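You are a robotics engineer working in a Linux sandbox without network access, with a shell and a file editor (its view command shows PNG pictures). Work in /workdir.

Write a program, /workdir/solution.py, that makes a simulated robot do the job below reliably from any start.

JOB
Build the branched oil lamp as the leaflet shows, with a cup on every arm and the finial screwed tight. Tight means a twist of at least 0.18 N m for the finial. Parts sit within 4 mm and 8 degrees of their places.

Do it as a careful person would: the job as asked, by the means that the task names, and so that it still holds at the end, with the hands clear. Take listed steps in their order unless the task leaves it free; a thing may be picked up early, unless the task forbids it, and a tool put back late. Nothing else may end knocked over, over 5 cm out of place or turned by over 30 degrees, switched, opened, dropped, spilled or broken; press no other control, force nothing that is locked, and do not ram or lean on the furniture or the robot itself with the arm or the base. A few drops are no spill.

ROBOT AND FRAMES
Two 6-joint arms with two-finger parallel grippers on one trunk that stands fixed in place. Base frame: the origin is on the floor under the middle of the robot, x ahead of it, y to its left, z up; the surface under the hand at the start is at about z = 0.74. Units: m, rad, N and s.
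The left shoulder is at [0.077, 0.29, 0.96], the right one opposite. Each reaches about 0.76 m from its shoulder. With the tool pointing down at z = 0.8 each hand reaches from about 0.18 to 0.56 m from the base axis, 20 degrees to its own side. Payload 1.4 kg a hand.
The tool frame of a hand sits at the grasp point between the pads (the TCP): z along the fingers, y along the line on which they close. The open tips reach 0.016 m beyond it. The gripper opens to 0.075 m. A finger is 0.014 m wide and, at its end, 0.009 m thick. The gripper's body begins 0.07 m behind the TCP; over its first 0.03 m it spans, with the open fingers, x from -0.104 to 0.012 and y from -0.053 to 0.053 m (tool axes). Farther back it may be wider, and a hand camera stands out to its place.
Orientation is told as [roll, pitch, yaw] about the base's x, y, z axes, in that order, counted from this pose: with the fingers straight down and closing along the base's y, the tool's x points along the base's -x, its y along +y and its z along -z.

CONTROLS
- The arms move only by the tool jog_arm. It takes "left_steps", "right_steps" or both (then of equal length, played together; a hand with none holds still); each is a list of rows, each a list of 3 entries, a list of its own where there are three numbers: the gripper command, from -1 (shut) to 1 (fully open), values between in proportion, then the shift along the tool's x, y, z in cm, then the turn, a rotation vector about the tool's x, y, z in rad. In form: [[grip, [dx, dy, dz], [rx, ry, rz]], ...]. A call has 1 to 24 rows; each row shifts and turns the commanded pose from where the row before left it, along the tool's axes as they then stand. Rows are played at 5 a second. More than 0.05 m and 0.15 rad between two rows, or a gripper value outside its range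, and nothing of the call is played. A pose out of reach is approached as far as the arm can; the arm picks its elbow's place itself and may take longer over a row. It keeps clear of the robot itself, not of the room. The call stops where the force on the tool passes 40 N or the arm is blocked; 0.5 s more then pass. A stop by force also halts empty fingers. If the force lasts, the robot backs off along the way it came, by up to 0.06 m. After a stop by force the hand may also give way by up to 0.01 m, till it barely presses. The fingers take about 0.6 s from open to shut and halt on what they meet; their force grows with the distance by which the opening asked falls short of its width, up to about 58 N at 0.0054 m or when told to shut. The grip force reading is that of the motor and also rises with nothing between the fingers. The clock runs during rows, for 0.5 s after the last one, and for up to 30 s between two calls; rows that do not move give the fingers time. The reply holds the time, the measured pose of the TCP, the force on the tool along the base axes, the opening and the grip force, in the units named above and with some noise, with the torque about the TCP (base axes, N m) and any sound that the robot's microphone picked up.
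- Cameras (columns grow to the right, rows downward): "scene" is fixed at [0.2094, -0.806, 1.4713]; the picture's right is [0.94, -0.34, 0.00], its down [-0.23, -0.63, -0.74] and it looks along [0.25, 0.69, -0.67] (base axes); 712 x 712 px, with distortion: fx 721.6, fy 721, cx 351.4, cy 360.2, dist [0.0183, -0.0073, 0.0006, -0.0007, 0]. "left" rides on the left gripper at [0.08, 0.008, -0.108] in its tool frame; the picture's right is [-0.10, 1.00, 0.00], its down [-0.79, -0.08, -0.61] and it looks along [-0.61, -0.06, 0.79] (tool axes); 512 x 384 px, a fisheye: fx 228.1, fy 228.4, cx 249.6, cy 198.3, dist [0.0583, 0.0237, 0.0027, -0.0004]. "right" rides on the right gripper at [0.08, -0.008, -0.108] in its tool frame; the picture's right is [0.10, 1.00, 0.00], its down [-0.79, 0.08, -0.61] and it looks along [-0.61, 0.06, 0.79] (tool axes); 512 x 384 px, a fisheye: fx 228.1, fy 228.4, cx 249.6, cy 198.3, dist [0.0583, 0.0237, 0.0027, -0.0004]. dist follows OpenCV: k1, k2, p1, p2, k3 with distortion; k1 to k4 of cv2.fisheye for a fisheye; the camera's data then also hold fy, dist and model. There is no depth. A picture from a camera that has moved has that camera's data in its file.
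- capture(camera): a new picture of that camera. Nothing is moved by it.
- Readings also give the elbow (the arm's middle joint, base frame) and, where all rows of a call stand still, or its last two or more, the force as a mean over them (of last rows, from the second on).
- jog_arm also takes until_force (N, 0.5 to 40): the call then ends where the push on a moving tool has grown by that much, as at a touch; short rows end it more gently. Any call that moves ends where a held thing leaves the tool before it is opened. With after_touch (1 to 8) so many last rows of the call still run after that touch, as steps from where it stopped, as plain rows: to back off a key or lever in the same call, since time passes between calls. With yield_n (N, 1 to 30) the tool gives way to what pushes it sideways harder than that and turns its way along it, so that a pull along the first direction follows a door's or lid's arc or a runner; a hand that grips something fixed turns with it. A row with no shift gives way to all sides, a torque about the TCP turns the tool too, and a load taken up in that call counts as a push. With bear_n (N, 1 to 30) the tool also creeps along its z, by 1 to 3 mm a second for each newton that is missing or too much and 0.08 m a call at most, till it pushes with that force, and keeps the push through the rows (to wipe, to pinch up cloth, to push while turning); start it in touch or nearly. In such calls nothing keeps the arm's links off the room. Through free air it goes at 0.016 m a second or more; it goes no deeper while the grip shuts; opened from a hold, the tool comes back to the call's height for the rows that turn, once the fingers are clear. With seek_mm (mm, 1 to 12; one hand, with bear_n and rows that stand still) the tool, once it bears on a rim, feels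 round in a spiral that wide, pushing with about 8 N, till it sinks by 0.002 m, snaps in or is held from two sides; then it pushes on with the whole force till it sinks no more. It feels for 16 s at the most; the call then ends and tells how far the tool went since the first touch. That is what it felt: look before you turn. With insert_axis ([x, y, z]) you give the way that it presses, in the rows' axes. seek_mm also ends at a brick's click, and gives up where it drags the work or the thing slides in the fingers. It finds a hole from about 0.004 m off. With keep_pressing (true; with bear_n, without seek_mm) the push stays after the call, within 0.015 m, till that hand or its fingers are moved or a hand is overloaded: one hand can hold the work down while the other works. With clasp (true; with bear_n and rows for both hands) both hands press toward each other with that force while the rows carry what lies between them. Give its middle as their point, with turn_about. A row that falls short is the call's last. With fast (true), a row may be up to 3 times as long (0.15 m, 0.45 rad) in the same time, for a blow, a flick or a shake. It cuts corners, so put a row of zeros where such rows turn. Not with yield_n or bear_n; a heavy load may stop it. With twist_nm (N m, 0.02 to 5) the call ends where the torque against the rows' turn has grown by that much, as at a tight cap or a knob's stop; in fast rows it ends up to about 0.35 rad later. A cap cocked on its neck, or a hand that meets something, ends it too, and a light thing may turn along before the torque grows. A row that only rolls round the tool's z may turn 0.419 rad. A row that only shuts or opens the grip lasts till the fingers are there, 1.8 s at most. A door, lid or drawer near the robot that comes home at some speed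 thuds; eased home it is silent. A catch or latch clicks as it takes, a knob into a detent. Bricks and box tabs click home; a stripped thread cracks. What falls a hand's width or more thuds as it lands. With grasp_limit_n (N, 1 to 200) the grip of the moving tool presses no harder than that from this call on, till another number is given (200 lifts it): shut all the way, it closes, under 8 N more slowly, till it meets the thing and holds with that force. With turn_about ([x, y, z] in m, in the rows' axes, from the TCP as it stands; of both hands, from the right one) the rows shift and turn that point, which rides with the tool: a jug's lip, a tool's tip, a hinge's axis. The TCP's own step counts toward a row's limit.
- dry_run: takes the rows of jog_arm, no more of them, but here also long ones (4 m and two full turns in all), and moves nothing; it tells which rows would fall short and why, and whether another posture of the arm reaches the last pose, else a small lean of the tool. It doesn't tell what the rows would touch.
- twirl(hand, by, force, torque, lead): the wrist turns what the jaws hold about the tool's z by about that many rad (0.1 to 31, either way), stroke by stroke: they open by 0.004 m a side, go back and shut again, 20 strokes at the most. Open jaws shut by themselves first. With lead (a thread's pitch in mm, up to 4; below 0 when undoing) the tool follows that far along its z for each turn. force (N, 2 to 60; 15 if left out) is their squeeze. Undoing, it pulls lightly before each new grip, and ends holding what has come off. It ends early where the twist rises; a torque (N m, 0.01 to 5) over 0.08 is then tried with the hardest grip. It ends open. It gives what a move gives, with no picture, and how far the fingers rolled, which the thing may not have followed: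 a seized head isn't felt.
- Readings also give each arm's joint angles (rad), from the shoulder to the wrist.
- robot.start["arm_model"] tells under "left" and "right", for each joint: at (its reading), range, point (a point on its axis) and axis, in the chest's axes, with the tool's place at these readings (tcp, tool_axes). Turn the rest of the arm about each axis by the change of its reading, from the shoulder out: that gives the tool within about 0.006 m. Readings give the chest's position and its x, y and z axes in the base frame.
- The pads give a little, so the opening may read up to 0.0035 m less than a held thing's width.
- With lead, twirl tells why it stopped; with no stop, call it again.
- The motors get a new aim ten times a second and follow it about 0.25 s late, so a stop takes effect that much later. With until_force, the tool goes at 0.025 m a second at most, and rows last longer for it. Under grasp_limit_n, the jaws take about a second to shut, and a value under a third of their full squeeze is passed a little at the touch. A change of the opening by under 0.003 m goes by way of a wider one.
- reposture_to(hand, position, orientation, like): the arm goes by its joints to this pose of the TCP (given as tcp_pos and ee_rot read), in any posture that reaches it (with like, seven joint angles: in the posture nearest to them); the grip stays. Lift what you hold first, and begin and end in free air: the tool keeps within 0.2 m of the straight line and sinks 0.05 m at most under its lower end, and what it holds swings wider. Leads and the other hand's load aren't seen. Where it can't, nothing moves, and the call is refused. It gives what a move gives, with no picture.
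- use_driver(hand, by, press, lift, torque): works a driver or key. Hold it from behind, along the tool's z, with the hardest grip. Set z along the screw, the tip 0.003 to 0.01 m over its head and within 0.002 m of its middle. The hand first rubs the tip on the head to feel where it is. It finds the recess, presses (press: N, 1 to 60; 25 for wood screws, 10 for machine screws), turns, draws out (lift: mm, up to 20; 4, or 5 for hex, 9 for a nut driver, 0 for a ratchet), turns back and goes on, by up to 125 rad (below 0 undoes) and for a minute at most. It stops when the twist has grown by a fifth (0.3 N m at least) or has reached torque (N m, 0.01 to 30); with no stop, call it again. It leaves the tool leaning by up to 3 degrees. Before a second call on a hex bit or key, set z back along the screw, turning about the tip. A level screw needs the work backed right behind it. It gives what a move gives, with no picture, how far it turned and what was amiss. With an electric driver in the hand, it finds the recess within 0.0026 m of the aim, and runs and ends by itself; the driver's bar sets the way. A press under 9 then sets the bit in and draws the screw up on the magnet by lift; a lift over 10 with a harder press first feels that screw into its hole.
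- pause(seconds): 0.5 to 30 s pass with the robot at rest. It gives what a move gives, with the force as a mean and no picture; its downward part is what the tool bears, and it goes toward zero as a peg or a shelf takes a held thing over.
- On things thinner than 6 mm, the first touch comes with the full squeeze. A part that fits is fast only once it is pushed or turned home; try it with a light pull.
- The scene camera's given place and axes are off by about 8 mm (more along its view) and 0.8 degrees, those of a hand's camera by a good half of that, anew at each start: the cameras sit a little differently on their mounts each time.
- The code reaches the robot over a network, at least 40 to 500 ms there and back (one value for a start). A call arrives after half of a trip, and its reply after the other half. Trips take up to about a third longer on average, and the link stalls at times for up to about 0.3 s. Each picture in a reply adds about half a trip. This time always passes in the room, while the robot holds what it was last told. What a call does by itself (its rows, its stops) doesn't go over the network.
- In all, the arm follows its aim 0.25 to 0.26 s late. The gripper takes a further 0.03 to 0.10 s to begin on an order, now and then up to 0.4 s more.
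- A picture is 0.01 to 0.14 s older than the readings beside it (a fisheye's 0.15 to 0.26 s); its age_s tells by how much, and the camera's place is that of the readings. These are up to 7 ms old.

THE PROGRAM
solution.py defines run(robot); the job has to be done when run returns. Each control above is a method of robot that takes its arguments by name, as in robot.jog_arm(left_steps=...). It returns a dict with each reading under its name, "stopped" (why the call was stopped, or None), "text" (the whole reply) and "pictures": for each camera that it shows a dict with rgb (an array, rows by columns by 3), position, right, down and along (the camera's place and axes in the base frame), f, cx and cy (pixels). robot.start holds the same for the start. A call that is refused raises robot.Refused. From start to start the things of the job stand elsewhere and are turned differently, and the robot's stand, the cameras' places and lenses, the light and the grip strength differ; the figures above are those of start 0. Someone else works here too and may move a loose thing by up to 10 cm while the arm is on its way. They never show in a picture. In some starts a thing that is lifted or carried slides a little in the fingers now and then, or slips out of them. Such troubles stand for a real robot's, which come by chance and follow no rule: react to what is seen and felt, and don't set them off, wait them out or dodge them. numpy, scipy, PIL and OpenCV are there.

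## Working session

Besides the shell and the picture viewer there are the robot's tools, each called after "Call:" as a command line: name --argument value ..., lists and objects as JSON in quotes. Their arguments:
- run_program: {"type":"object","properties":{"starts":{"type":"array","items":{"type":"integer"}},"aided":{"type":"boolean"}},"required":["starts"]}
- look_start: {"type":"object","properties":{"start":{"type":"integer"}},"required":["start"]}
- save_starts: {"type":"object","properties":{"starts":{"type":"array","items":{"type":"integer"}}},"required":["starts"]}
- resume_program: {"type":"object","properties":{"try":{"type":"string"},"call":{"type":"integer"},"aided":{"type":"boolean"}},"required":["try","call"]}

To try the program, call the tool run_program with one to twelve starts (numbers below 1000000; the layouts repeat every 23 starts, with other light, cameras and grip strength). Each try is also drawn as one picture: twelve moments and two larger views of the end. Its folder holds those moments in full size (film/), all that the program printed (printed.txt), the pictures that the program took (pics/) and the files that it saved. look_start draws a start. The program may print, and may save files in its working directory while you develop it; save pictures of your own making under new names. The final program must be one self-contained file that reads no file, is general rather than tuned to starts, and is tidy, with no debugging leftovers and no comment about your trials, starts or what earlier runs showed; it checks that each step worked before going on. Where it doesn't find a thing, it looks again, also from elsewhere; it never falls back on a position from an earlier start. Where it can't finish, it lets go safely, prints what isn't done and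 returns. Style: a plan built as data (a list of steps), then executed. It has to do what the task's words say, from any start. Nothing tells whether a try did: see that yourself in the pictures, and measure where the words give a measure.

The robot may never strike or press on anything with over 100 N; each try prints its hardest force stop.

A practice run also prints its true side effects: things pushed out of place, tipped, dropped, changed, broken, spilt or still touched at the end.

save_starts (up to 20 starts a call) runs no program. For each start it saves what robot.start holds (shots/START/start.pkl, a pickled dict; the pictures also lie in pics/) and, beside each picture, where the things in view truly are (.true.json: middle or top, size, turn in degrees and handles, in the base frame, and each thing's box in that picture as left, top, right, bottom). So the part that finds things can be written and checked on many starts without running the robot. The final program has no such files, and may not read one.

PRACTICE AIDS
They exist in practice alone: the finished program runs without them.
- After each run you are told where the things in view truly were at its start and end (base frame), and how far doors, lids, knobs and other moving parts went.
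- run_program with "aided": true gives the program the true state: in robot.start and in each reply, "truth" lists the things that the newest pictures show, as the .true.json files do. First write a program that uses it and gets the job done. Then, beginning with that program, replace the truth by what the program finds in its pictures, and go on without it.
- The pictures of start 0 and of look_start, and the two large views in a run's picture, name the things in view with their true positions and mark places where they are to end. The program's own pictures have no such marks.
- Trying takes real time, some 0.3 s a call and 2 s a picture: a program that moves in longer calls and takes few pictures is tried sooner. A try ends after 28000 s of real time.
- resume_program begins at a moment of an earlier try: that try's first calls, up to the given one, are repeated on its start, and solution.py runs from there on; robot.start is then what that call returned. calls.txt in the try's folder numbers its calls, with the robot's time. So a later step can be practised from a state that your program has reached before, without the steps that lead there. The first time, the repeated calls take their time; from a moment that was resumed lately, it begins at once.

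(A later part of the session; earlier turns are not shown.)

```bash
cd /workdir && ls && wc -l src/*.py && ls runs | tail -12
```

```text
build.sh
ck.py
crops.py
dev.py
dim.py
ds
e1.py
edit.py
exp
final.sh
fits.py
held.py
lg.py
lg.sh
mk.sh
mkbench.py
mkds.py
mock.py
mockall.sh
mont.py
ms.sh
ov.py
ovs.py
picks.py
pics
replay.py
runs
s10.py
s11.py
s12.py
s13.py
s14.py
s15.py
s7.py
s8.py
s9.py
sdbg.py
shots
solution.py
src
src_ctx10
src_ctx11
src_ctx12
src_ctx4
src_ctx7
src_ctx8
start0
study1.py
study2.py
study3.py
study4.py
study5.py
study6.py
t1.py
t10.py
t11.py
t12.py
t13.py
t14.py
t15.py
t16.py
t17.py
t18.py
t19.py
t2.py
t20.py
t21.py
t22.py
t23.py
t24.py
t3.py
t4.py
t5.py
t6.py
t7.py
t8.py
t9.py
tdet.py
u1.py
u10.py
u11.py
u12.py
u13.py
u14.py
u15.py
u16.py
u17.py
u18.py
u19.py
u2.py
u20.py
u21.py
u22.py
u23.py
u24.py
u25.py
u26.py
u27.py
u3.py
u4.py
u5.py
u6.py
u7.py
u8.py
u9.py
v
vw.py
why.py
   217 src/bench.py
    82 src/body.py
   140 src/cam.py
    96 src/eyes.py
   335 src/find.py
   145 src/fit.py
   108 src/grasp.py
   228 src/hand.py
    12 src/head.py
   201 src/job.py
   146 src/kin.py
    59 src/parts.py
   387 src/plan.py
   166 src/shape.py
   421 src/skills.py
   219 src/table.py
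  2962 total
027_start63
027_start65
028_start69
028_start70
028_start71
028_start72
028_start81
028_start84
028_start86
028_start88
mock
tmp
```

```bash
cd /workdir && cat src/skills.py
```

```text
# ---------------------------------------------------------------- taking and putting

LIGHT, FIRM, HARDEST = 12, 30, 200  # grip forces
LIFT = 13                           # how much of the lamp's weight a hand takes, within its payload


@contextmanager
def retreating(retreat):
    """Gets a hand out of a tight place before a trouble is passed on."""
    try:
        yield
    except Trouble:
        retreat()
        raise


def in_hand(hand, thing, place):
    """Makes a thing the hand's own. Between the pads it may slide and swing; it rolls only in a loose hold."""
    degrees = (1, 4, 1) if hand.hold.firm else (8, 6, 8) if thing.kind in HUBS else (2, 5, 2)
    thing.put(hand, place, spread((2, 0.7, 2), degrees, inv(hand.tool) @ place))


def still_there(bench, thing, views):
    """Fits a thing that is about to be taken to new pictures; tells whether they show it. Of the lamp, the rod will do."""
    there = bench.confirm(thing, views) or bench.brass_at(thing, views)[0] > 0.45
    return thing is bench.lamp and borne_out(bench.refit(thing.family[:2], views, True)[thing.guests[0]]) > 0.45 or there


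def reach_for(bench, hand, thing, grasp):
    """Brings the open fingers round a thing, by what the hand's camera shows."""
    passed = thing.host is hand.other
    hand.grip(grasp.opening)
    bench.go(hand, drawn_back(thing.place @ grasp.start, STANDOFF))
    with retreating(lambda: hand.glide(drawn_back(thing.place @ grasp.start, STANDOFF))):
        for back in (0.02, 0.0):
            views = [bench.eyes.look(hand)] + [hand.other.view] * passed
            gone = [] if passed else bench.gone(views[0])
            if thing not in gone and not still_there(bench, thing, views):
                gone.append(thing)
            for lost in gone * (not passed):
                bench.lose(lost)
            if gone:
                raise Trouble(f'the {gone[0].kind} is not where it was')
            hand.settle(drawn_back(thing.place @ grasp.start, back), 0.002 if back else 0.0012)


def take_hold(hand, thing, grasp, force=FIRM):
    place = thing.place @ grasp.start @ inv(grasp.tools)
    place = moved(place, -apply(inv(hand.tool) @ place, grasp.pinch)[1] * hand.tool[:3, 1])
    hand.grip(0.0, grasp_limit_n=force)
    log('  width %.1f of %.1f' % (hand.width * 1e3, grasp.width * 1e3))
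    if not -0.005 < hand.width - grasp.width < 0.003:
        hand.grip(grasp.opening)
        hand.glide(drawn_back(hand.tool, STANDOFF))
        raise Trouble(f'the fingers did not close on the {thing.kind} as they should')
    hand.hold = grasp
    in_hand(hand, thing, place)


def see_hold(bench, hand, others=()):
    """Finds how a part sits in the fingers; tells whether the pictures show it there."""
    thing = hand.load
    if hand.width < 0.003:
        raise Slip(thing)
    hand.sure = bench.confirm(thing, [bench.eyes.look(hand), *others])
    return hand.sure


def check_hold(bench, hand, others=()):
    if not see_hold(bench, hand, others):
        raise Trouble(f'the {hand.load.kind} does not sit in the fingers as it should')


def pick(bench, hand, thing, grasp):
    reach_for(bench, hand, thing, grasp)
    take_hold(hand, thing, grasp)
    hand.glide(moved(hand.tool, 0.04 * EZ))
    check_hold(bench, hand)


def let_go(hand, place, host=None):
    """Eases a part's weight on to the table or its host, opens the fingers and draws them back."""
    hand.contact = hand.weight * EZ
    with suppress(Slip):
        hand.glide(hand.tool)
        hand.grip(hand.hold.width + SLACK)
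    hand.contact, hand.bias, hand.opening = np.zeros(3), np.zeros(6), hand.hold.width + SLACK
    if host:
        hand.load.put(host, place, looseness(hand.load.kind))
    else:
        hand.load.lay(place)
    hand.glide(drawn_back(hand.tool, 0.045))


def put_down(bench, hand, place, lean):
    """Sets a part down on the table, and finds where it has come to rest."""
    thing = hand.load
    bench.go(hand, moved(place, 0.03 * EZ) @ hand.grasp)
    if see_hold(bench, hand):
        hand.settle(moved(place, 0.006 * EZ) @ hand.grasp, 0.002)
    hand.glide(moved(place, -0.002 * EZ) @ hand.grasp, 0.004)
    let_go(hand, lain(thing, place, lean))
    if not hand.sure or bench.confirm(thing, [bench.eyes.look(hand)]) < 0.8:
        bench.lose(thing)
        bench.find_missing()


def drag(hand, start, end):
    """Slides the held lamp from one place on the table to another, with most of its weight in the hand."""
    way = (end - start)[:3, 3]
    hand.contact = (hand.weight - LIFT) * (EZ - 0.5 * way / max(np.linalg.norm(way), 0.01))
    hand.follow([between(start, end, s) @ hand.grasp for s in np.linspace(0, 1, 3 + pieces(np.linalg.norm(way), 0.01))])
    log('  slid', untwist(inv(end @ hand.grasp) @ hand.tool) * U, hand.force, hand.width)


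def feel_yaw(hand, place, grasp):
    """Turns the place of the lamp as its square rod is turned, by the rod's widths from three bearings."""
    bearings, widths, yaws = [], [], np.radians(np.arange(-45, 45, 0.5))
    for turn in (-0.25, 0.25, 0.0):
        hand.grip(0.02)
        hand.glide(place @ pose(spin(2, turn)) @ grasp, shake=True)
        hand.grip(0.0, grasp_limit_n=LIGHT)
        x, y = (inv(place) @ hand.tool)[:2, 1]
        bearings, widths = bearings + [np.arctan2(y, x)], widths + [hand.width]
    off = yaws[:, None] - bearings
    misses = widths - 0.008 * (np.abs(np.cos(off)) + np.abs(np.sin(off)))
    best = (misses.var(1) + 0.3 * misses.mean(1) ** 2).argmin()
    log('  felt', np.array(bearings), np.array(widths) * 1e3, np.degrees(yaws[best]), misses[best] * 1e3)
    return place @ pose(spin(2, yaws[best]))


def slide(bench, hand, grasp, goal):
    """Slides the lamp over the table by its rod. It turns only while it slides, so a long turn takes some swaying."""
    def standing():
        place = foot.place
        return pose(swing(place[:3, 2], EZ) @ place[:3, :3], np.r_[apply(place, grasp.pinch)[:2], TABLE])

    foot = bench.lamp
    reach_for(bench, hand, foot, grasp)
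    take_hold(hand, foot, grasp, HARDEST)
    start = standing()
    distance, turn = gap(start, goal)
    sways = [(-1) ** k * SWAY for k in range(int(np.ceil((turn / 5 - distance) / 0.04)))]
    corners = np.array([start[:3, 3]] + [goal[:3, 3] + sway for sway in sways + [0]])
    along = np.r_[0, np.cumsum(np.linalg.norm(np.diff(corners, axis=0), axis=1) + 0.001)]
    for corner, share in zip(corners[1:], along[1:] / along[-1]):
        drag(hand, standing(), pose(between(start, goal, share)[:3, :3], corner))
    for _ in range(2):
        if gap(standing(), goal)[0] > 0.01:
            drag(hand, standing(), goal)
    place, hand.contact = standing(), hand.weight * EZ
    hand.glide(hand.tool)
    let_go(hand, feel_yaw(hand, place, inv(place) @ hand.tool) if hand.width > 0.0083 else place)
    bench.yaw_known = True
    bench.align_lamp()


def hand_over(bench, giver, take, place):
    taker, thing = giver.other, giver.load
    bench.go(giver, place @ giver.grasp)
    check_hold(bench, giver)
    reach_for(bench, taker, thing, take)
    take_hold(taker, thing, take)
    giver.grip(giver.hold.width + SLACK)
    giver.glide(drawn_back(giver.tool, 0.05))
    check_hold(bench, taker, [bench.eyes.look(giver)])
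    bench.park(giver)


# ---------------------------------------------------------------- mounting

GAP = 0.003                         # how far above its host a part is lined up
TAPS = 0.0007 * np.sqrt(np.arange(18))[:, None] * spin(2, 2.4 * np.arange(18))[:, :, 0]       # where to try, round the aim


def watch_seat(bench, way, view):
    """A low picture of a seat by the free hand, across the line of sight of another picture, and out of the way."""
    def liking(toward):
        return -2.5 * (toward @ sight) ** 2 - 4 * (toward[:, 2] - 0.3) ** 2

    sight = unit((view.at[:3, 3] - way.mouth) * (1, 1, 0))
    return bench.watch(way.hand.other, way.mouth, liking, 0.12, 0.035, Obstacles((way.path(), 0.004)))


def line_up(bench, way, watchers):
    """Brings a held part just over its seat, by pictures that show both; gives the hands that now watch the seat."""
    hand, thing = way.hand, way.hand.load
    host = bench.mounted('bowl')[0] if way.kind == 'finial' else way.hosts         # the bowl hides most of the rod
    views = [bench.eyes.glance(each) for each in [hand] + watchers]
    views += watch_seat(bench, way, views[-1])
    things = [thing, host] + [host.host] * (host.kind in (*HUBS, 'bowl'))
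    for doubtful in (thing, host, None):
        seen = bench.refit(things, views, True, way.mouth)
        if min(borne_out(seen[thing]), borne_out(seen[host])) > 0.45:
            break
        if doubtful and borne_out(seen[doubtful]) <= 0.45:
            bench.confirm(doubtful, views)
    log('  off', untwist(inv(way.hosts.place @ way.seats) @ thing.place) * U - [0, 0, lead(way.kind) * 1000, 0, 0, 0])
    if borne_out(seen[thing]) < 0.35:
        hand.sure = False
        raise Trouble(f'the {thing.kind} does not sit in the fingers as it should')
    if borne_out(seen[host]) < 0.25:
        bench.lose(bench.lamp)
        raise Trouble(f'the {host.kind} is not where it was')
    hand.settle(way.aim(lead(way.kind) + GAP), 0.001)
    return [hand.other] * (len(views) > 1)


def tap(way, aside, depth=0.006):
    """Sets a part down on its host, a little beside its aim; tells how far it got below the host's top."""
    top = lead(way.kind)
    way.hand.follow([moved(way.aim(top + height), aside) for height in np.r_[GAP, GAP, -np.arange(0, depth + 0.001, 0.003)]])
    log('  tap', aside[:2] * 1e3, (way.hand.tool - way.aim(top))[:3, 3] * 1e3)
    return top - way.height


def enter(way):
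    """Taps a part on its host, here and there about its aim, till it goes in; tells whether it did."""
    return any(tap(way, aside) > 0.003 for aside in TAPS)


def find_thread(way):
    """Taps the finial on the rod till it drops on to the thread. The drop is small, so the rod's top is felt first."""
    def top_at(side):
        hand.glide(moved(hand.tool, 0.007 * EZ))
        return tap(way, side * hand.tool[:3, 1], 0.009)

    hand = way.hand
    for _ in range(2):
        hand.load.at = hand.load.at @ shift(z=min(top_at(-0.006), top_at(0.006)))
    return any(tap(way, 1.4 * aside, 0.009) > 0.0012 for aside in TAPS)


def sink(way, height):
    """Lowers a part to a height over its seat, bit by bit, wiggling it where it sticks; tells whether it got there."""
    for _ in range(12):
        goal = max(height, way.height - 0.02)
        way.hand.glide(way.aim(goal), 0.005, shake=goal == height)
        if way.height > goal + 0.007:
            turns = [pose(spin(2, yaw)) for yaw in (0.1, 0.2, 0.1, 0, -0.1, -0.2, -0.1, 0)]
            way.hand.follow([way.aim(goal + 0.005, turn) for turn in turns], True)
            log('  wiggled', (way.height - goal) * 1e3)
        if goal == height or way.height > goal + 0.012:
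            break
    return way.height < height + 0.007


def lift_off(way, height):
    """Lifts a part off its seat, stretch by stretch; tells whether it came."""
    for _ in range(12):
        way.hand.glide(way.aim(min(way.height + 0.025, height)), 0.006)
        if way.height > height - 0.004:
            return True
    return False


def plug(bench, way, watchers):
    """Pushes an arm's peg down its socket, or a cup down its pin; tells whether the pictures show it there."""
    sink(way, -0.003)
    bench.refit([way.hand.load, way.hosts], [bench.eyes.glance(each) for each in [way.hand] + watchers], True, way.mouth)
    log('  plugged', untwist(inv(way.hosts.place @ way.seats) @ way.hand.load.place) * U)
    return way.height < 0.003


def thread(bench, way, watchers):
    """Lowers a part down the rod; tells whether it went."""
    hand, thing = way.hand, way.hand.load
    if way.pivot:
        if not sink(way, way.turning):
            return False
        place, grasp = thing.place, hand.hold.as_held(hand)
        hand.grip(0.0, grasp_limit_n=LIGHT)
        hand.follow([place @ grasp.pivoted(s * way.pivot).tools for s in np.linspace(0, 1, 12)])
        hand.grip(0.0, grasp_limit_n=FIRM)
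        in_hand(hand, thing, place)
        bench.confirm(thing, [bench.eyes.glance(hand)])
    return sink(way, way.drop - 0.001) or bool(way.pivot)


class Strokes:
    """The strokes by which a hand turns the finial down its thread."""
    PITCH, TRAVEL = 0.00125 / (2 * np.pi), 0.0065       # how far it sinks for each rad, and in all
    SNUG, TIGHT = 0.15, 0.35                            # twists, as they are read: the joints' friction is in them

    def __init__(self, hand):
        self.hand, self.home, self.axis, self.turned = hand, hand.tool, hand.load.place[:3, 3], 0.0

    def aim(self, angle, lift=0.0):
        """The tool's pose at some angle into a stroke."""
        sunk = min(self.PITCH * (self.turned + angle), self.TRAVEL)
        return moved(shift(*self.axis) @ pose(spin(2, -angle)) @ shift(*-self.axis) @ self.home, (lift - sunk) * EZ)

    @property
    def angle(self):
        return -untwist(self.hand.tool @ inv(self.home))[5]

    @property
    def twist(self):
        return min(self.hand.torque[2], -self.hand.torque @ self.hand.reading[:3, 2])

    def turn(self):
        """Makes a stroke; tells whether the finial has come to bear. A free stroke shows where the thread's axis lies."""
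        hand, start = self.hand, self.hand.tool
        with suppress(Slip):
            stop = hand.follow([self.aim(angle) for angle in np.linspace(self.angle, STROKE, 21)[1:]], twist_nm=self.SNUG)
            log('  stroke %.1f %.2f' % (self.turned, self.angle), stop, 'off', (hand.tool - self.aim(self.angle))[:3, 3] * 1e3, 'F', hand.force, 'T', hand.torque, '%.2f w %.1f' % (self.twist, hand.width * 1e3))
            if not stop and self.twist < self.SNUG:
                stroke = (hand.tool @ inv(start))[:2, :2]
                self.axis[:2] = np.linalg.solve(np.eye(2) - stroke, hand.tool[:2, 3] - stroke @ start[:2, 3])
                return False
        return True

    def holds(self):
        """Whether the thread holds the finial against a light pull."""
        tool = self.hand.tool
        self.hand.glide(moved(tool, 0.008 * EZ), 0.003)
        log('  pulled', (self.hand.tool - tool)[:3, 3] * 1e3)
        return (self.hand.tool - tool)[2, 3] < 0.003

    def regrip(self, force):
        """Goes back with open fingers, for the next stroke."""
        hand, angle = self.hand, self.angle
        with suppress(Slip):
            hand.glide(hand.tool, shake=True)
            hand.grip(0.042)
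        hand.opening = 0.042
        hand.follow([self.aim(back, 0.004) for back in np.linspace(angle, 0, 2 + pieces(abs(angle), 0.12))])
        self.turned += angle
        with suppress(Trouble):
            hand.settle(self.aim(0), 0.0015)
        hand.grip(0.0, grasp_limit_n=force)
        log('  regrip', force, 'off', (hand.tool - self.aim(0))[:3, 3] * 1e3, 'w %.1f' % (hand.width * 1e3))
        if hand.width < 0.012:
            raise Slip(hand.load)

    def tighten(self):
        """Makes a stroke by small steps, till the twist has twice been read as tight; tells whether it has."""
        twists = [0.0]
        with suppress(Slip):
            for angle in np.arange(0.05, STROKE, 0.05):
                self.hand.follow([self.aim(angle)])
                twists.append(self.twist)
                log('  tighten %.3f %.3f' % (angle, self.angle), 'off', (self.hand.tool - self.aim(self.angle))[:3, 3] * 1e3, 'F', self.hand.force, 'T', self.hand.torque, '%.2f w %.1f' % (self.twist, self.hand.width * 1e3))
                if min(twists[-2:]) > self.TIGHT:
                    return True
        return False


def screw(bench, way, watchers=()):
    """Starts the finial on its thread and turns it till it is tight; tells whether the thread took it."""
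    hand = way.hand
    hand.contact = (hand.weight + 3) * EZ
    hand.glide(hand.tool, shake=True)
    strokes = Strokes(hand)
    snug, hand.contact = strokes.turn(), hand.weight * EZ
    hand.glide(hand.tool, shake=True)
    if not strokes.holds():
        hand.contact = np.zeros(3)
        return False
    for _ in range(24):
        strokes.regrip(HARDEST if snug else FIRM)
        bench.tight = snug and strokes.tighten()
        if bench.tight:
            break
        snug = strokes.twist > strokes.SNUG if snug else strokes.turn()
    return True


def sits(bench, thing, views, slack):
    """Whether the pictures show a part on its seat. It can't lie deeper than that: there the host's place is at fault."""
    if not views or bench.confirm(thing, views) < 0.6:
        return False
    off = inv(thing.seat) @ thing.at
    log('  sits', untwist(off) * U)
    return (np.linalg.norm(off[:2, 3]) < 0.0035 + slack and -0.006 < off[2, 3] < 0.003 + slack
            and off[2, 2] > np.cos(0.12 + 30 * slack))


def check_seat(bench, thing, views, slack=0.0):
    """Makes sure that a part is on its seat, with a closer look if these pictures leave a doubt."""
    if not sits(bench, thing, views, slack):
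        thing.at, views = thing.seat, bench.look_round(thing.middle, (-0.8, 0.0, 0.8), 0.5, 0.12, 0.04)
        bench.refit([thing.host], views)
        if not sits(bench, thing, views, slack):
            host = thing.host
            bench.lose(thing)
            raise Trouble(f'the {thing.kind} does not sit on the {host.kind}')


def insert(bench, way):
    """Gets a held part from over its seat on to it, in several tries; gives the hands that watch."""
    begin, finish = (find_thread, screw) if way.kind == 'finial' else (enter, thread if way.kind in HEIGHTS else plug)
    watchers = line_up(bench, way, [])
    for _ in range(4):
        watchers = line_up(bench, way, watchers)
        if begin(way) and finish(bench, way, watchers):
            return watchers
        if not lift_off(way, lead(way.kind) + GAP):
            return watchers
    raise Trouble(f'the {way.kind} does not go on the {way.hosts.kind}')


def release(bench, way, watchers=()):
    """Lets a mounted part go, and checks that it sits right."""
    thing = way.hand.load
    log('  end', untwist(inv(way.hosts.place @ way.seats) @ thing.place) * U)
    thing.seat = way.seats
    let_go(way.hand, way.hosts.place @ thing.seat, way.hosts)
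    check_seat(bench, thing, [bench.eyes.glance(each) for each in (way.hand, *watchers)])


def seat(bench, way):
    """Mounts the part that a hand holds."""
    above, watchers = lead(way.kind) + hover(way.kind), []
    bench.go(way.hand, way.aim(above))
    check_hold(bench, way.hand)
    with retreating(lambda: lift_off(way, above)), suppress(Slip):
        watchers = insert(bench, way)
    release(bench, way, watchers)
```

```bash
cd /workdir && cat src/job.py
```

```text
# ---------------------------------------------------------------- the steps of the job

def cheapest(plans):
    return min(plans, key=lambda plan: plan[0], default=None)


def next_move(bench, thing, grace):
    """The next move of a part on a way to its seat, by one hand or by both: a skill and its arguments, or None."""
    hands = [thing.host] if thing.host else bench.nearest_hands(thing.middle)
    direct = cheapest(plan for hand in hands for plan in plan_direct(bench, hand, thing, grace))
    if direct:
        way = direct[1]
        return (seat, way) if thing.host else (pick, way.hand, thing, way.grasps)
    for giver in hands * bool(thing.kind in HUBS or thing.place[2, 2] < 0.9 or thing.host):
        passing = plan_pass(bench, giver, thing, grace)
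        if passing:
            return (hand_over, giver, *passing[1:]) if thing.host else (pick, giver, thing, passing[0])
    return None


def leads_on(bench, thing, place):
    """Whether a part would have a way to its seat if it lay at this place."""
    now = thing.host, thing.place, thing.doubt
    thing.put(None, place, thing.doubt)
    move = next_move(bench, thing, 0.0)
    thing.put(*now)
    return move is not None


def choose_staging(bench, thing, zones, grace, due):
    """A hand, grasp, place and lean to put a part down with. For one that is due, dead ends are added to the zones."""
    plans = []
    for _ in range(8):
        best = cheapest((cost, hand, *plan) for hand in ([thing.host] if thing.host else bench.hands)
                        for cost, *plan in plan_stagings(bench, hand, thing, zones, grace))
        if not best:
            break
        place = lain(thing, *best[3:])
        if not due or leads_on(bench, thing, place):
            return best[1:]
        plans.append(best[1:])
        zones.append((apply(place, thing.shape.middle),) * 2 + (-0.01,))
    return plans[0] if plans else None


def stage(bench, thing, zones=(), grace=0.0, due=False):
    """Puts a part in a free and handy place, outside the lamp's room and these zones; tells whether there was a way."""
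    narrow = lamp_zones(bench) + list(zones)
    if thing.host is None:
        plan = choose_staging(bench, thing, narrow, grace, due)
        if not plan:
            return False
        pick(bench, plan[0], thing, plan[1])
    plan = choose_staging(bench, thing, narrow, 0.0, due) or choose_staging(bench, thing, lamp_zones(bench), 0.0, False)
    if not plan:
        raise Trouble(f'there is no room to put the {thing.kind} down')
    put_down(bench, thing.host, *plan[2:])
    return True


def clear_one(bench, zones, but=None):
    """Takes one part out of some zones, the deepest that can be taken; tells whether there was one."""
    depths = {thing: leeway(zones, skin_of([thing.solid])).min() for thing in bench.loose() if thing is not but}
    return any(stage(bench, thing, zones) for thing in sorted(depths, key=depths.get) if depths[thing] < 0)


def find_parts(bench):
    """Finds all parts. One that does not sit surely in the fingers is put down, to be found anew."""
    if bench.eyes.map is None:
        bench.survey()
    bench.find_missing()
    if bench.missing()['foot']:
        raise Trouble('the foot is not to be seen')
    for thing in bench.held():
        if not thing.host.sure:
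            stage(bench, thing)


def place_foot(bench):
    """Clears the workplace and the way there, and slides the foot to it. Once parts are on it, less will do."""
    for attempt in range(5):
        distance, turn = (0.05, 0.28) if bench.mounted('dish') or attempt > 2 else (0.02, 0.2)
        place = bench.lamp.at
        if bench.yaw_known and np.linalg.norm(place[:3, 3] - workplace(bench)) < distance and askew(place) < turn:
            return
        for thing in bench.held():
            stage(bench, thing)
        for _ in range(16):
            if not clear_one(bench, lamp_zones(bench)):
                break
        best = cheapest((cost, hand, grasp, end) for hand in bench.hands for cost, grasp, end in plan_slides(bench, hand))
        if best:
            slide(bench, *best[1:])
    if not bench.mounted('cross hub'):
        raise Trouble('the foot has not come to its place')


def make_way(bench, things, kind):
    """Moves something so that one of these parts may get to its seat; tells whether anything could be moved."""
    if bench.held():
        return stage(bench, things[0], due=things[0].kind == kind)
    return (clear_one(bench, lamp_zones(bench))
            or any(stage(bench, thing, [(thing.middle, thing.middle, 0.0)], grace, True)
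                   for grace in (0.0, 0.002, 0.004) for thing in things)
            or any(clear_one(bench, [approach_zone(thing)], thing) for thing in things))


def mount(bench, kind, count):
    """Brings the number of parts of a kind on the lamp up to this count. With each detour it gets less choosy."""
    detours = 0
    for _ in range(14):
        if len(bench.mounted(kind)) >= count:
            return
        things = bench.held() or sorted(bench.loose(kind), key=lambda part: np.linalg.norm(part.middle - bench.lamp.middle))
        graces = (0.0, 0.002) if bench.held() else [np.clip(0.0007 * (detours - 1), 0, 0.002)]
        moves = (next_move(bench, thing, grace) for grace in graces for thing in things if thing.kind == kind)
        skill, *arguments = next(filter(None, moves), [None])
        if skill:
            skill(bench, *arguments)
        elif make_way(bench, things, kind):
            detours += 1
        else:
            raise Trouble(f'no {kind} can be taken')
    raise Trouble(f'the {kind} does not get to its seat')


def tighten_finial(bench):
    """Takes hold of the finial once more, unless it is known to be tight."""
    finial = bench.mounted('finial')[0]
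    if not bench.tight:
        grasps = Grasps.drawn('finial', bench.rng, True)
        best = cheapest(plan for hand in bench.hands for plan in plan_mounts(bench, hand, finial, grasps, 0.001))
        if best:
            way = best[1]
            finial.at = pose(way.seats[:3, :3], finial.at[:3, 3])
            reach_for(bench, way.hand, finial, way.grasps)
            take_hold(way.hand, finial, way.grasps)
            if screw(bench, way):
                release(bench, way)
    if not bench.tight:
        raise Trouble('the finial is not tight')


def inspect(bench):
    """Makes sure that all cups are still on their arms, and takes the hands away."""
    views = bench.look_round(apply(bench.lamp.at, 0.16 * EZ), (-0.9, 0.0, 0.9), 0.6, 0.22, 0.12)
    for cup in bench.mounted('cup'):
        check_seat(bench, cup, views, 0.003)
    for hand in bench.hands:
        bench.park(hand)


LEAFLET = [('dish', 1), ('short baluster', 1), ('cross hub', 1), ('long arm', 4), ('cup', 4), ('tall baluster', 1),
           ('straight hub', 1), ('short arm', 2), ('cup', 2), ('bowl', 1), ('finial', 1)]
ORDER = [kind for kind, count in LEAFLET for _ in range(count)]
PLAN = ([('find the parts', find_parts, ()), ('place the foot', place_foot, ())]
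        + [(f'mount {kind} {ORDER[:k + 1].count(kind)} of {COUNTS[kind]}', mount, (kind, ORDER[:k + 1].count(kind)))
           for k, kind in enumerate(ORDER)]
        + [('tighten the finial', tighten_finial, ()), ('inspect the lamp', inspect, ())])
SETBACKS = 6                        # how often one step may go wrong


def leave(bench):
    """Puts down what the hands hold, and takes them away."""
    for hand in bench.hands:
        try:
            if hand.load:
                stage(bench, hand.load)
            bench.park(hand)
        except (Trouble, hand.robot.Refused) as trouble:
            print(f'leaving: {trouble}')


def carry_out(bench, plan):
    """Carries out the steps in order. After a setback it begins again: a step that is already done costs nothing."""
    setbacks, done = [0] * len(plan), 0
    while done < len(plan):
        name, step, arguments = plan[done]
        try:
            step(bench, *arguments)
            done += 1
        except (Trouble, bench.eyes.robot.Refused) as trouble:
            print(f'{name}: {trouble}')
            if isinstance(trouble, Slip):
                bench.lose(trouble.thing)
            setbacks[done] += 1
            if setbacks[done] == SETBACKS:
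                leave(bench)
                return [name for name, _, _ in plan[done:]]
            if setbacks[done] % 2 == 0:
                for hand in bench.hands:
                    hand.sure = False
            done = 0
    return []


def run(robot):
    undone = carry_out(Bench(robot), PLAN)
    print('Not done: ' + ', '.join(undone) if undone else 'The lamp is built.')
```

```bash
cd /workdir && cat src/plan.py
```

```text
# ---------------------------------------------------------------- where the parts belong

ROD_TOP = 0.218
HEIGHTS = {'dish': 0.024, 'short baluster': 0.046, 'cross hub': 0.076, 'tall baluster': 0.094,
           'straight hub': 0.154, 'bowl': 0.172, 'finial': 0.2086}
HUBS = {'long arm': ('cross hub', 4), 'short arm': ('straight hub', 2)}
REACH = {'long arm': 0.085, 'short arm': 0.0486}


def turns(n):
    return pose(spin(2, np.arange(n) * 2 * np.pi / n))


def lead(kind):
    """How far above its seat a part first meets its host."""
    return ROD_TOP - HEIGHTS[kind] if kind in HEIGHTS else 0.0157 if kind in HUBS else 0.0075


def hover(kind):
    """How far above its host a part is brought through free air."""
    return 0.009 if kind == 'finial' else 0.025


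def looseness(kind):
    """How far a mounted part may lie off its seat. Those on the rod lie flat on each other."""
    return spread((0.6, 0.6, 1.5), (0.4, 0.4, 4) if kind in HEIGHTS else (2, 2, 4))


def free_seats(bench, kind):
    """The hosts that have room for a part, and the poses that it may take on them."""
    if kind in HEIGHTS:
        seats = shift(z=HEIGHTS[kind]) @ turns(4 if 'hub' in kind else 72)
        return [(rod, seat) for rod in bench.mounted('rod') for seat in seats]
    if kind in HUBS:
        seats = turns(HUBS[kind][1]) @ shift(x=SOCKET / 1000, z=0.018)
        return [(hub, seat) for hub in bench.mounted(HUBS[kind][0]) for seat in seats
                if all(gap(seat, arm.at)[0] > 0.012 for arm in hub.guests)]
    return [(arm, shift(x=reach, z=0.0245) @ turn) for name, reach in REACH.items() for arm in bench.mounted(name)
            for turn in turns(72) if not arm.guests]


def handy(kind, place):
    """The straight hub has to point ahead and to the left: then the right hand reaches both of its sockets."""
    return kind != 'straight hub' or place[0, 0] * place[1, 0] > 0


# ---------------------------------------------------------------- choosing grasps

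SLACK = 0.007                       # how much wider than a part the fingers open to let it go
STROKE = 2.3                        # how far the wrist turns the finial in one go
STANDOFF = 0.06                     # how far before a grasp the careful moves begin


class Stop:
    """Tool poses, one for each candidate of a plan, where a hand has to stand clear of obstacles.

    Obstacles without a table are given in a part's axes, and only the gripper counts against them."""
    HOPELESS, LEAST, ENOUGH = -0.003, 0.002, 0.008

    def __init__(self, hand, tools, width, obstacles):
        self.hand, self.tools, self.width, self.obstacles = hand, tools, np.minimum(width, Hand.OPEN), obstacles

    def strain(self, index, grace):
        """How awkward the poses are for the arm; infinite where it can't stand."""
        if not self.obstacles.table:
            return 0.0
        tools = self.tools[index]
        q, room = self.hand.rough_joints(tools)
        room = room + min(20 * grace, 0.06)
        lowest = (tools[:, 2, :3] @ CORNERS.T).min(1) + tools[:, 2, 3] - np.abs(tools[:, 2, 1]) * self.width[index] / 2
        return np.where((room > 0.08) & (lowest > TABLE), 0.03 / np.maximum(room - 0.04, 0.04)
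                        + 0.1 * np.abs(q[:, 4] - np.pi / 2), np.inf)

    def room(self, index):
        hand, tools, width = self.hand, self.tools[index], self.width[index]
        if not self.obstacles.table:
            return self.obstacles.room(gripper(hand.side, tools, width), self.ENOUGH, self.HOPELESS)
        q = hand.joints(tools)[0]
        return np.minimum(self.obstacles.room(hand.solids(q, width), self.ENOUGH, self.HOPELESS),
                          hand.off_trunk(q, width, self.ENOUGH, self.HOPELESS))


def sift(cost, stops, wanted=10, patience=4000, grace=0.0):
    """The candidates that pass all stops, with that much grace, the best first, and their costs."""
    index = np.nonzero(np.isfinite(cost))[0]
    cost = cost[index]
    for stop in stops:
        cost = cost + stop.strain(index, grace) / np.sqrt(len(stops))
        index, cost = index[np.isfinite(cost)], cost[np.isfinite(cost)]
    room, tried = np.zeros(len(index)), np.arange(min(patience, len(index)))
    ranks = np.argsort(cost)[tried + ((tried / patience) ** 2 * (len(index) - len(tried))).astype(int)]
    for batch in np.split(ranks, [50, 150, 300, 600, 1000, 1500, 2200, 3000]):
        room[batch] = Stop.ENOUGH
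        for stop in stops:
            batch = batch[room[batch] > Stop.LEAST]
            if len(batch):
                room[batch] = np.minimum(room[batch], stop.room(index[batch]) + grace)
        if (room > Stop.LEAST).sum() >= 3 * wanted or (room > 0.005).sum() >= wanted:
            break
    cost = cost + 0.0025 / np.maximum(room, 1e-6)
    passed = np.nonzero(room > Stop.LEAST)[0]
    passed = passed[np.argsort(cost[passed])]
    return index[passed], cost[passed]


class Snug(Stop):
    """The fingers on a part, or drawn back from it: they may come as close as they like, but must not touch."""

    def __init__(self, hand, thing, grasps, back=0.0):
        skin = apply(inv(thing.place), skin_of([member.solid for member in thing.family]))
        super().__init__(hand, drawn_back(grasps.tools, back), grasps.width + (SLACK - 0.002 if back else 0.002),
                         Obstacles((skin, 0), table=False))

    def room(self, index):
        room = self.obstacles.room(gripper(self.hand.side, self.tools[index], self.width[index]), 0.001, -0.006) + 0.0005
        return np.where(room > 0, self.ENOUGH, self.LEAST + room)


def taking(bench, hand, thing, grasps, grace=0.0):
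    """The stops of a hand that takes a part from where it is; with grace, it may come that much closer to things."""
    tools, obstacles = thing.place @ grasps.start, bench.obstacles().wider(-grace)
    return [Stop(hand, drawn_back(tools, back), grasps.opening, obstacles) for back in (0, STANDOFF, 0.025)] + [
        Snug(hand, thing, grasps), Stop(hand, moved(tools, 0.04 * EZ), grasps.width, bench.obstacles(thing.family))]


class Mount:
    """How parts get mounted: with which grasps, on which seats, and let go how far above them.

    Once a part is on the rod, the hand may pivot about its pads, so that the rod passes the gripper's body."""
    PIVOT_HEIGHT = 0.16

    def __init__(self, hand, kind, grasps, hosts, seats, drop, pivot):
        self.hand, self.kind, self.grasps, self.hosts, self.seats = hand, kind, grasps, hosts, seats
        self.drop, self.pivot, self.cost = drop, pivot, grasps.cost + 25 * drop + 0.4 * (pivot != 0) + 0.3 * np.abs(pivot)

    def __getitem__(self, k):
        columns = self.hosts, self.seats, self.drop, self.pivot
        return Mount(self.hand, self.kind, self.grasps[k], *(np.asarray(column)[k] for column in columns))

    @classmethod
    def drawn(cls, bench, hand, kind, grasps):
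        free = [(host, seat) for host, seat in free_seats(bench, kind) if handy(kind, host.place @ seat)]
        hosts, seats = map(np.array, zip(*free))
        rng, n, low = bench.rng, len(grasps), HEIGHTS.get(kind, 1) < 0.1
        which = rng.integers(0, len(seats), n)
        drop = low * np.maximum(rng.uniform(-0.03, 0.04, n), 0)
        lean = np.arctan2(-grasps.tools[:, 2, 0], -grasps.tools[:, 2, 2])
        pivot = low * (rng.random(n) < 0.7) * (lean - rng.uniform(0.98, 1.25, n))
        return cls(hand, kind, grasps, hosts[which], seats[which], drop, pivot)

    @property
    def turning(self):
        """The height over its seat at which the hand pivots about the part."""
        return np.maximum(self.PIVOT_HEIGHT - HEIGHTS.get(self.kind, 1) - self.grasps.pinch[..., 2], self.drop)

    def aim(self, height, turn=np.eye(4)):
        """The tool's pose with the held part at a height over its seat."""
        return moved(self.hosts.place @ self.seats, height * EZ) @ turn @ self.hand.grasp

    @property
    def height(self):
        """How far the held part is above its seat."""
        return (self.hand.tool - self.aim(0))[2, 3]

    @property
    def mouth(self):
        """Where the part first meets its host."""
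        return (self.hosts.place @ self.seats)[:3, 3] + lead(self.kind) * (self.kind not in HUBS) * EZ

    def path(self):
        """Points all over the arm and the part, wherever they go while it is mounted."""
        tools = [stop.tools[0] for stop in self[None].stops(self.hand.load, None) if type(stop) is Stop]
        return skin_of([solid for q in self.hand.joints(np.array(tools))[0] for solid in self.hand.bulk(q)])

    def stops(self, thing, obstacles):
        places = {host: host.place for host in set(self.hosts)}
        seats = np.reshape([places[host] for host in self.hosts], (-1, 4, 4)) @ self.seats
        hand, grasps, after, turning = self.hand, self.grasps, self.grasps.pivoted(self.pivot), self.turning

        def stop(grasps, height, back=0.0, slack=0.0, turn=0.0):
            tools = drawn_back(moved(seats, np.multiply.outer(height, EZ)) @ pose(spin(2, -turn)) @ grasps.tools, back)
            return Stop(hand, tools, grasps.width + slack, obstacles)

        finial = self.kind == 'finial'
        stops = [stop(after, self.drop + 0.001 * finial, slack=SLACK), stop(grasps, lead(self.kind) + hover(self.kind))]
        if finial:
            stops += [stop(grasps, 0.003, slack=SLACK, turn=share * STROKE) for share in (1.1, 0.75, 0.5, 0.25)]
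        else:
            stops += [stop(grasps, turning), stop(after, turning), stop(after, (turning + self.drop) / 2),
                      stop(after, self.drop, 0.02, SLACK), stop(after, self.drop, 0.045, SLACK)]
        if self.kind in HUBS:                       # the rod must not stand between the fingers
            stops.append(stop(after, self.drop, slack=-after.width))
        return stops + [Snug(hand, thing, after, back) for back in (0, 0.012, 0.024)]


def plan_mounts(bench, hand, thing, grasps, grace, stops=(), wanted=10):
    """Ways to mount a part with some of these grasps, which also pass some more stops; the best first.

    Once the part is in the hand, the margin that was kept for errors of the grasp may be used up."""
    mounts = Mount.drawn(bench, hand, thing.kind, grasps)
    stops = mounts.stops(thing, bench.obstacles([thing])) + list(stops)
    index, mounts.cost = sift(mounts.cost, stops, wanted, grace=min(grace + 0.0025 * (thing.host is hand), 0.0045))
    return [(cost, mounts[k]) for k, cost in zip(index, mounts.cost)]


def plan_direct(bench, hand, thing, grace):
    """Ways for one hand to mount a part, after picking it up if it has not yet."""
    if thing.host is hand:
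        return plan_mounts(bench, hand, thing, hand.hold.as_held(hand).repeated(4000), grace) if hand.hold.firm else []
    grasps = Grasps.drawn(thing.kind, bench.rng, True, thing.place)
    return plan_mounts(bench, hand, thing, grasps, grace, taking(bench, hand, thing, grasps))


class Laden(Stop):
    """A stop at which the part in the hand has to be clear of the obstacles too."""

    def __init__(self, hand, thing, places, grasps, obstacles):
        super().__init__(hand, places @ grasps.tools, grasps.width, obstacles)
        self.places, self.shape = places, thing.shape

    def room(self, index):
        cargo = self.obstacles.room([(self.shape, self.places[index])], self.ENOUGH + 0.004, self.LEAST)
        return np.minimum(super().room(index), cargo - 0.004)


def any_grasps(bench, hand, thing, grace=0.0):
    """Grasps by which a part can be lifted, or the one by which it is held; and the stops on the way to them."""
    if thing.host is hand:
        return hand.hold.as_held(hand).repeated(1), []
    grasps = Grasps.drawn(thing.kind, bench.rng, False, thing.place, 80000)
    return grasps, taking(bench, hand, thing, grasps, grace)


def plan_pass(bench, giver, thing, grace):
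    """A way to pass a part to the other hand, which can then mount it: the two grasps and the part's place in the air."""
    gives, stops = any_grasps(bench, giver, thing)
    if stops and not len(sift(gives.cost, stops, 1, 1500)[0]):
        return None
    mounts = plan_mounts(bench, giver.other, thing, Grasps.drawn(thing.kind, bench.rng, True), grace, wanted=5)
    for take in [way.grasps for _, way in mounts[:1] + mounts[1::4][:2 if stops else 8]]:
        bulk = [solid for back in (0, 0.015, 0.03, STANDOFF) for width in (take.width, take.opening)
                for solid in gripper(giver.other.side, drawn_back(take.tools, back), width)]
        near = Obstacles((skin_of(bulk), 0.002 if stops else 0.0), table=False)
        apart = [Stop(giver, drawn_back(gives.tools, back), gives.width + SLACK, near) for back in (0, 0.015, 0.04)]
        for k in sift(gives.cost, apart[:1] + stops + apart[1:], 4, 1500)[0][:9:3]:
            place = meeting(bench, giver, thing, gives[k], take)
            if place is not None:
                return gives[k], take, place
    return None


def meeting(bench, giver, thing, give, take, n=100000):
    """The best place at which both hands can hold a part at once, and to which the taker finds its way, if there is one."""
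    rng, taker, obstacles = bench.rng, giver.other, bench.obstacles([thing]).wider(0.012)
    R, middles = Rotation.random(n, rng).as_matrix(), rng.uniform((0.26, -0.12, 0.07), (0.54, 0.3, 0.3), (n, 3))
    places = pose(R, middles + TABLE * EZ - R @ thing.shape.middle)
    places = places[taker.rough_joints(places @ take.tools)[1] > 0.12]
    places = places[giver.rough_joints(places @ give.tools)[1] > 0.12]
    stops = [Stop(hand, drawn_back(places @ grasp.tools, back), np.full(len(places), grasp.opening), obstacles)
             for hand, grasp, back in ((taker, take, 0), (giver, give, 0.05), (taker, take, STANDOFF))]
    stops.append(Laden(giver, thing, places, give.repeated(len(places)), obstacles))
    routes = 0
    for place in places[sift(3 * places[:, 2, 3], stops, 8, 600)[0]]:
        q = {hand: hand.joints(place @ grasp.tools)[0] for hand, grasp in ((giver, give), (taker, take))}
        limbs = {hand: Obstacles((skin_of(hand.solids(q[hand])), 0), table=False) for hand in q}
        if routes < 5 and all(limbs[hand.other].room(hand.solids(q[hand][None])[-len(LIMBS):])[0] > 0.02 for hand in q):
            routes, before = routes + 1, taker.joints(drawn_back(place @ take.tools, STANDOFF))[0]
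            if taker.route(before, bench.obstacles([thing]) + limbs[giver].wider(0.008)) is not None:
                return place
    return None


# ---------------------------------------------------------------- making room

SWAY = 0.02 * EY                    # how far the lamp slides to and fro while it is turned


def workplace(bench):
    """Where the lamp is best built: the right hand reaches all its seats there, and the left hand the cups'."""
    shape, at = bench.clutter.top
    spots = np.c_[np.arange(0.36, 0.5, 0.002), np.full(70, -0.11), np.full(70, TABLE)]
    rims = spots[:, None] + 0.074 * spin(2, np.arange(12) * np.pi / 6)[:, :, 0] - 0.02 * EZ
    return spots[(shape.depth(apply(inv(at), rims)) < 0).all(1).argmax()]


def lamp_zones(bench):
    """The room that the lamp needs, round the workplace and on its way there: lines on the table, and their radii."""
    return [(workplace(bench), workplace(bench), 0.115), (bench.lamp.at[:3, 3], workplace(bench), 0.088)]


def approach_zone(thing):
    """The room that the nearer hand needs to get at a part."""
    toward = min((shoulder(side) - thing.middle for side in SIDES), key=np.linalg.norm)
    return thing.middle, thing.middle + 0.3 * toward, 0.075


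def leeway(zones, points):
    """How far the points lie outside these zones."""
    distances = []
    for start, end, radius in zones:
        way, offsets = (end - start)[:2], (points - start)[..., :2]
        along = np.clip(offsets @ way / (way @ way + 1e-9), 0, 1)
        distances.append(np.linalg.norm(offsets - along[..., None] * way, axis=-1) - radius)
    return np.min(distances, 0)


def free_spots(bench, thing, zones, count):
    """Spots on the table, outside the zones, that have room for a part and are handy for its hand; and their costs.

    Arms reach the right hand by way of the left one; cups may wait on either side till the lamp has arms."""
    rng, (top, at), radius = bench.rng, bench.clutter.top, thing.shape.radius
    waits = thing.kind == 'cup' and not bench.mounted('long arm')
    sides = SIDES[:1] if thing.kind in HUBS else SIDES if waits else SIDES[1:]
    spots = rng.uniform((0.2, -0.62, TABLE), (0.62, 0.62, TABLE), (20000, 3))
    others = np.vstack([skin_of(bench.solids([thing])), bench.clutter.points])
    free = cKDTree(others[:, :2]).query(spots[:, :2])[0] - radius
    edge = (top.skin[:, :2].max(0) - np.abs(apply(inv(at), spots)[:, :2])).min(1) - radius
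    aside = leeway(zones, spots) - radius
    far = np.min([np.abs(np.linalg.norm((spots - shoulder(side))[:, :2], axis=1) - 0.34) for side in sides], 0)
    cost = 12 * np.maximum(far - 0.06, 0) + 25 * np.maximum(0.05 - free, 0) + 15 * np.maximum(0.06 - aside, 0)
    cost += np.linalg.norm(spots - thing.middle, axis=1) + 20 * np.maximum(0.04 - edge, 0)
    cost += 100 * ((free < 0.008) | (edge < 0.005) | (aside < 0.01))
    chosen = np.argsort(cost)[(max((cost < 100).sum(), 50) * rng.random(count) ** 3).astype(int)]
    return spots[chosen], cost[chosen]


def resting_places(bench, thing, zones, grasps):
    """Free places on the table for a part in these grasps: their poses, leans and costs.

    An arm is laid on its side, or leant over so far that it lies down by itself; the other parts stand.
    At need, a part that is in hand is set down just as it hangs in the fingers."""
    rng, shape, count = bench.rng, thing.shape, len(grasps)
    (spots, cost), yaws = free_spots(bench, thing, zones, count), spin(2, rng.uniform(-np.pi, np.pi, count))
    R, leans = yaws.copy(), np.zeros(count)
    if thing.kind in HUBS:
        side, leans = rng.integers(0, 2, count), np.maximum(rng.uniform(-0.8, 0.9, count), 0)
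        R = R @ np.array([swing(down, -EZ) for down in shape.rests[:2]])[side]
        R = R @ spin(0, np.sign(shape.rests[side, 1]) * leans)
    anyhow = (rng.random(count) < 0.1) & bool(thing.host)
    R[anyhow] = (yaws @ DOWN @ inv(grasps.tools)[:, :3, :3])[anyhow]
    p, lift = spots - R @ shape.middle, anyhow * rng.uniform(0, 0.02, count)
    p[:, 2] = TABLE + lift - (R[:, 2] @ shape.skin[ConvexHull(shape.skin).vertices].T).min(1)
    return pose(R, p), leans * ~anyhow, cost + np.where(anyhow, 5 + 100 * lift, leans)


def lain(thing, place, lean):
    """Where a part comes to lie that is let go with some lean."""
    if lean:
        touch = thing.shape.skin[(thing.shape.skin @ place[2, :3]).argmin()]
        place = place @ shift(*touch) @ pose(spin(0, np.sign(place[2, 1]) * lean)) @ shift(*-touch)
        place[2, 3] = TABLE - (thing.shape.skin @ place[2, :3]).min()
    return place


def plan_stagings(bench, hand, thing, zones, grace=0.0):
    """Ways for a hand to put a part somewhere handier: cost, grasp, place, and how far it leans there."""
    (grasps, stops), obstacles = any_grasps(bench, hand, thing, grace), bench.obstacles([thing])
    index, cost = sift(grasps.cost, stops, 30) if stops else ([0], np.zeros(1))
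    if not len(index):
        return []
    which = bench.rng.integers(0, len(index), 30000)
    grasps = grasps[index][which]
    places, leans, extra = resting_places(bench, thing, zones, grasps)
    stops = [Stop(hand, drawn_back(moved(places, 0.002 * EZ) @ grasps.tools, back), grasps.width + SLACK, obstacles)
             for back in (0, 0.045)] + [Laden(hand, thing, moved(places, 0.03 * EZ), grasps, obstacles)]
    return [(c, grasps[k], places[k], leans[k]) for k, c in zip(*sift(cost[which] + extra, stops, 5))]


def askew(place):
    """How far the lamp is turned from standing with its arms crosswise to the robot, as the hands reach them best."""
    return np.abs(wrap(4 * np.arctan2(place[..., 1, 0], place[..., 0, 0]) - np.pi)) / 4


def plan_slides(bench, hand):
    """Ways for a hand to slide the lamp to the workplace by its rod: cost, grasp and the place where it ends."""
    foot, obstacles = bench.lamp, bench.obstacles(bench.lamp.family)
    grasps = Grasps.drawn('foot', bench.rng, True, foot.at)
    turn = bench.rng.uniform(-0.8, 0.8, len(grasps))
    ends = pose(spin(2, turn) @ foot.at[:3, :3], workplace(bench))
    halfway = pose(spin(2, turn / 2) @ foot.at[:3, :3], (foot.at[:3, 3] + workplace(bench)) / 2)
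    stops = taking(bench, hand, foot, grasps) + [
        Stop(hand, drawn_back(places @ grasps.tools, back), grasps.width + SLACK, obstacles.wider(0.006))
        for places, back in ((ends, 0), (ends, 0.045), (halfway, 0), (moved(ends, SWAY), 0), (moved(ends, -SWAY), 0))]
    cost = grasps.cost + 25 * grasps.pinch[:, 2] + 0.3 * np.abs(turn) + 10 * askew(ends) ** 2
    return [(c, grasps[k], ends[k]) for k, c in zip(*sift(cost, stops, 5))]
```

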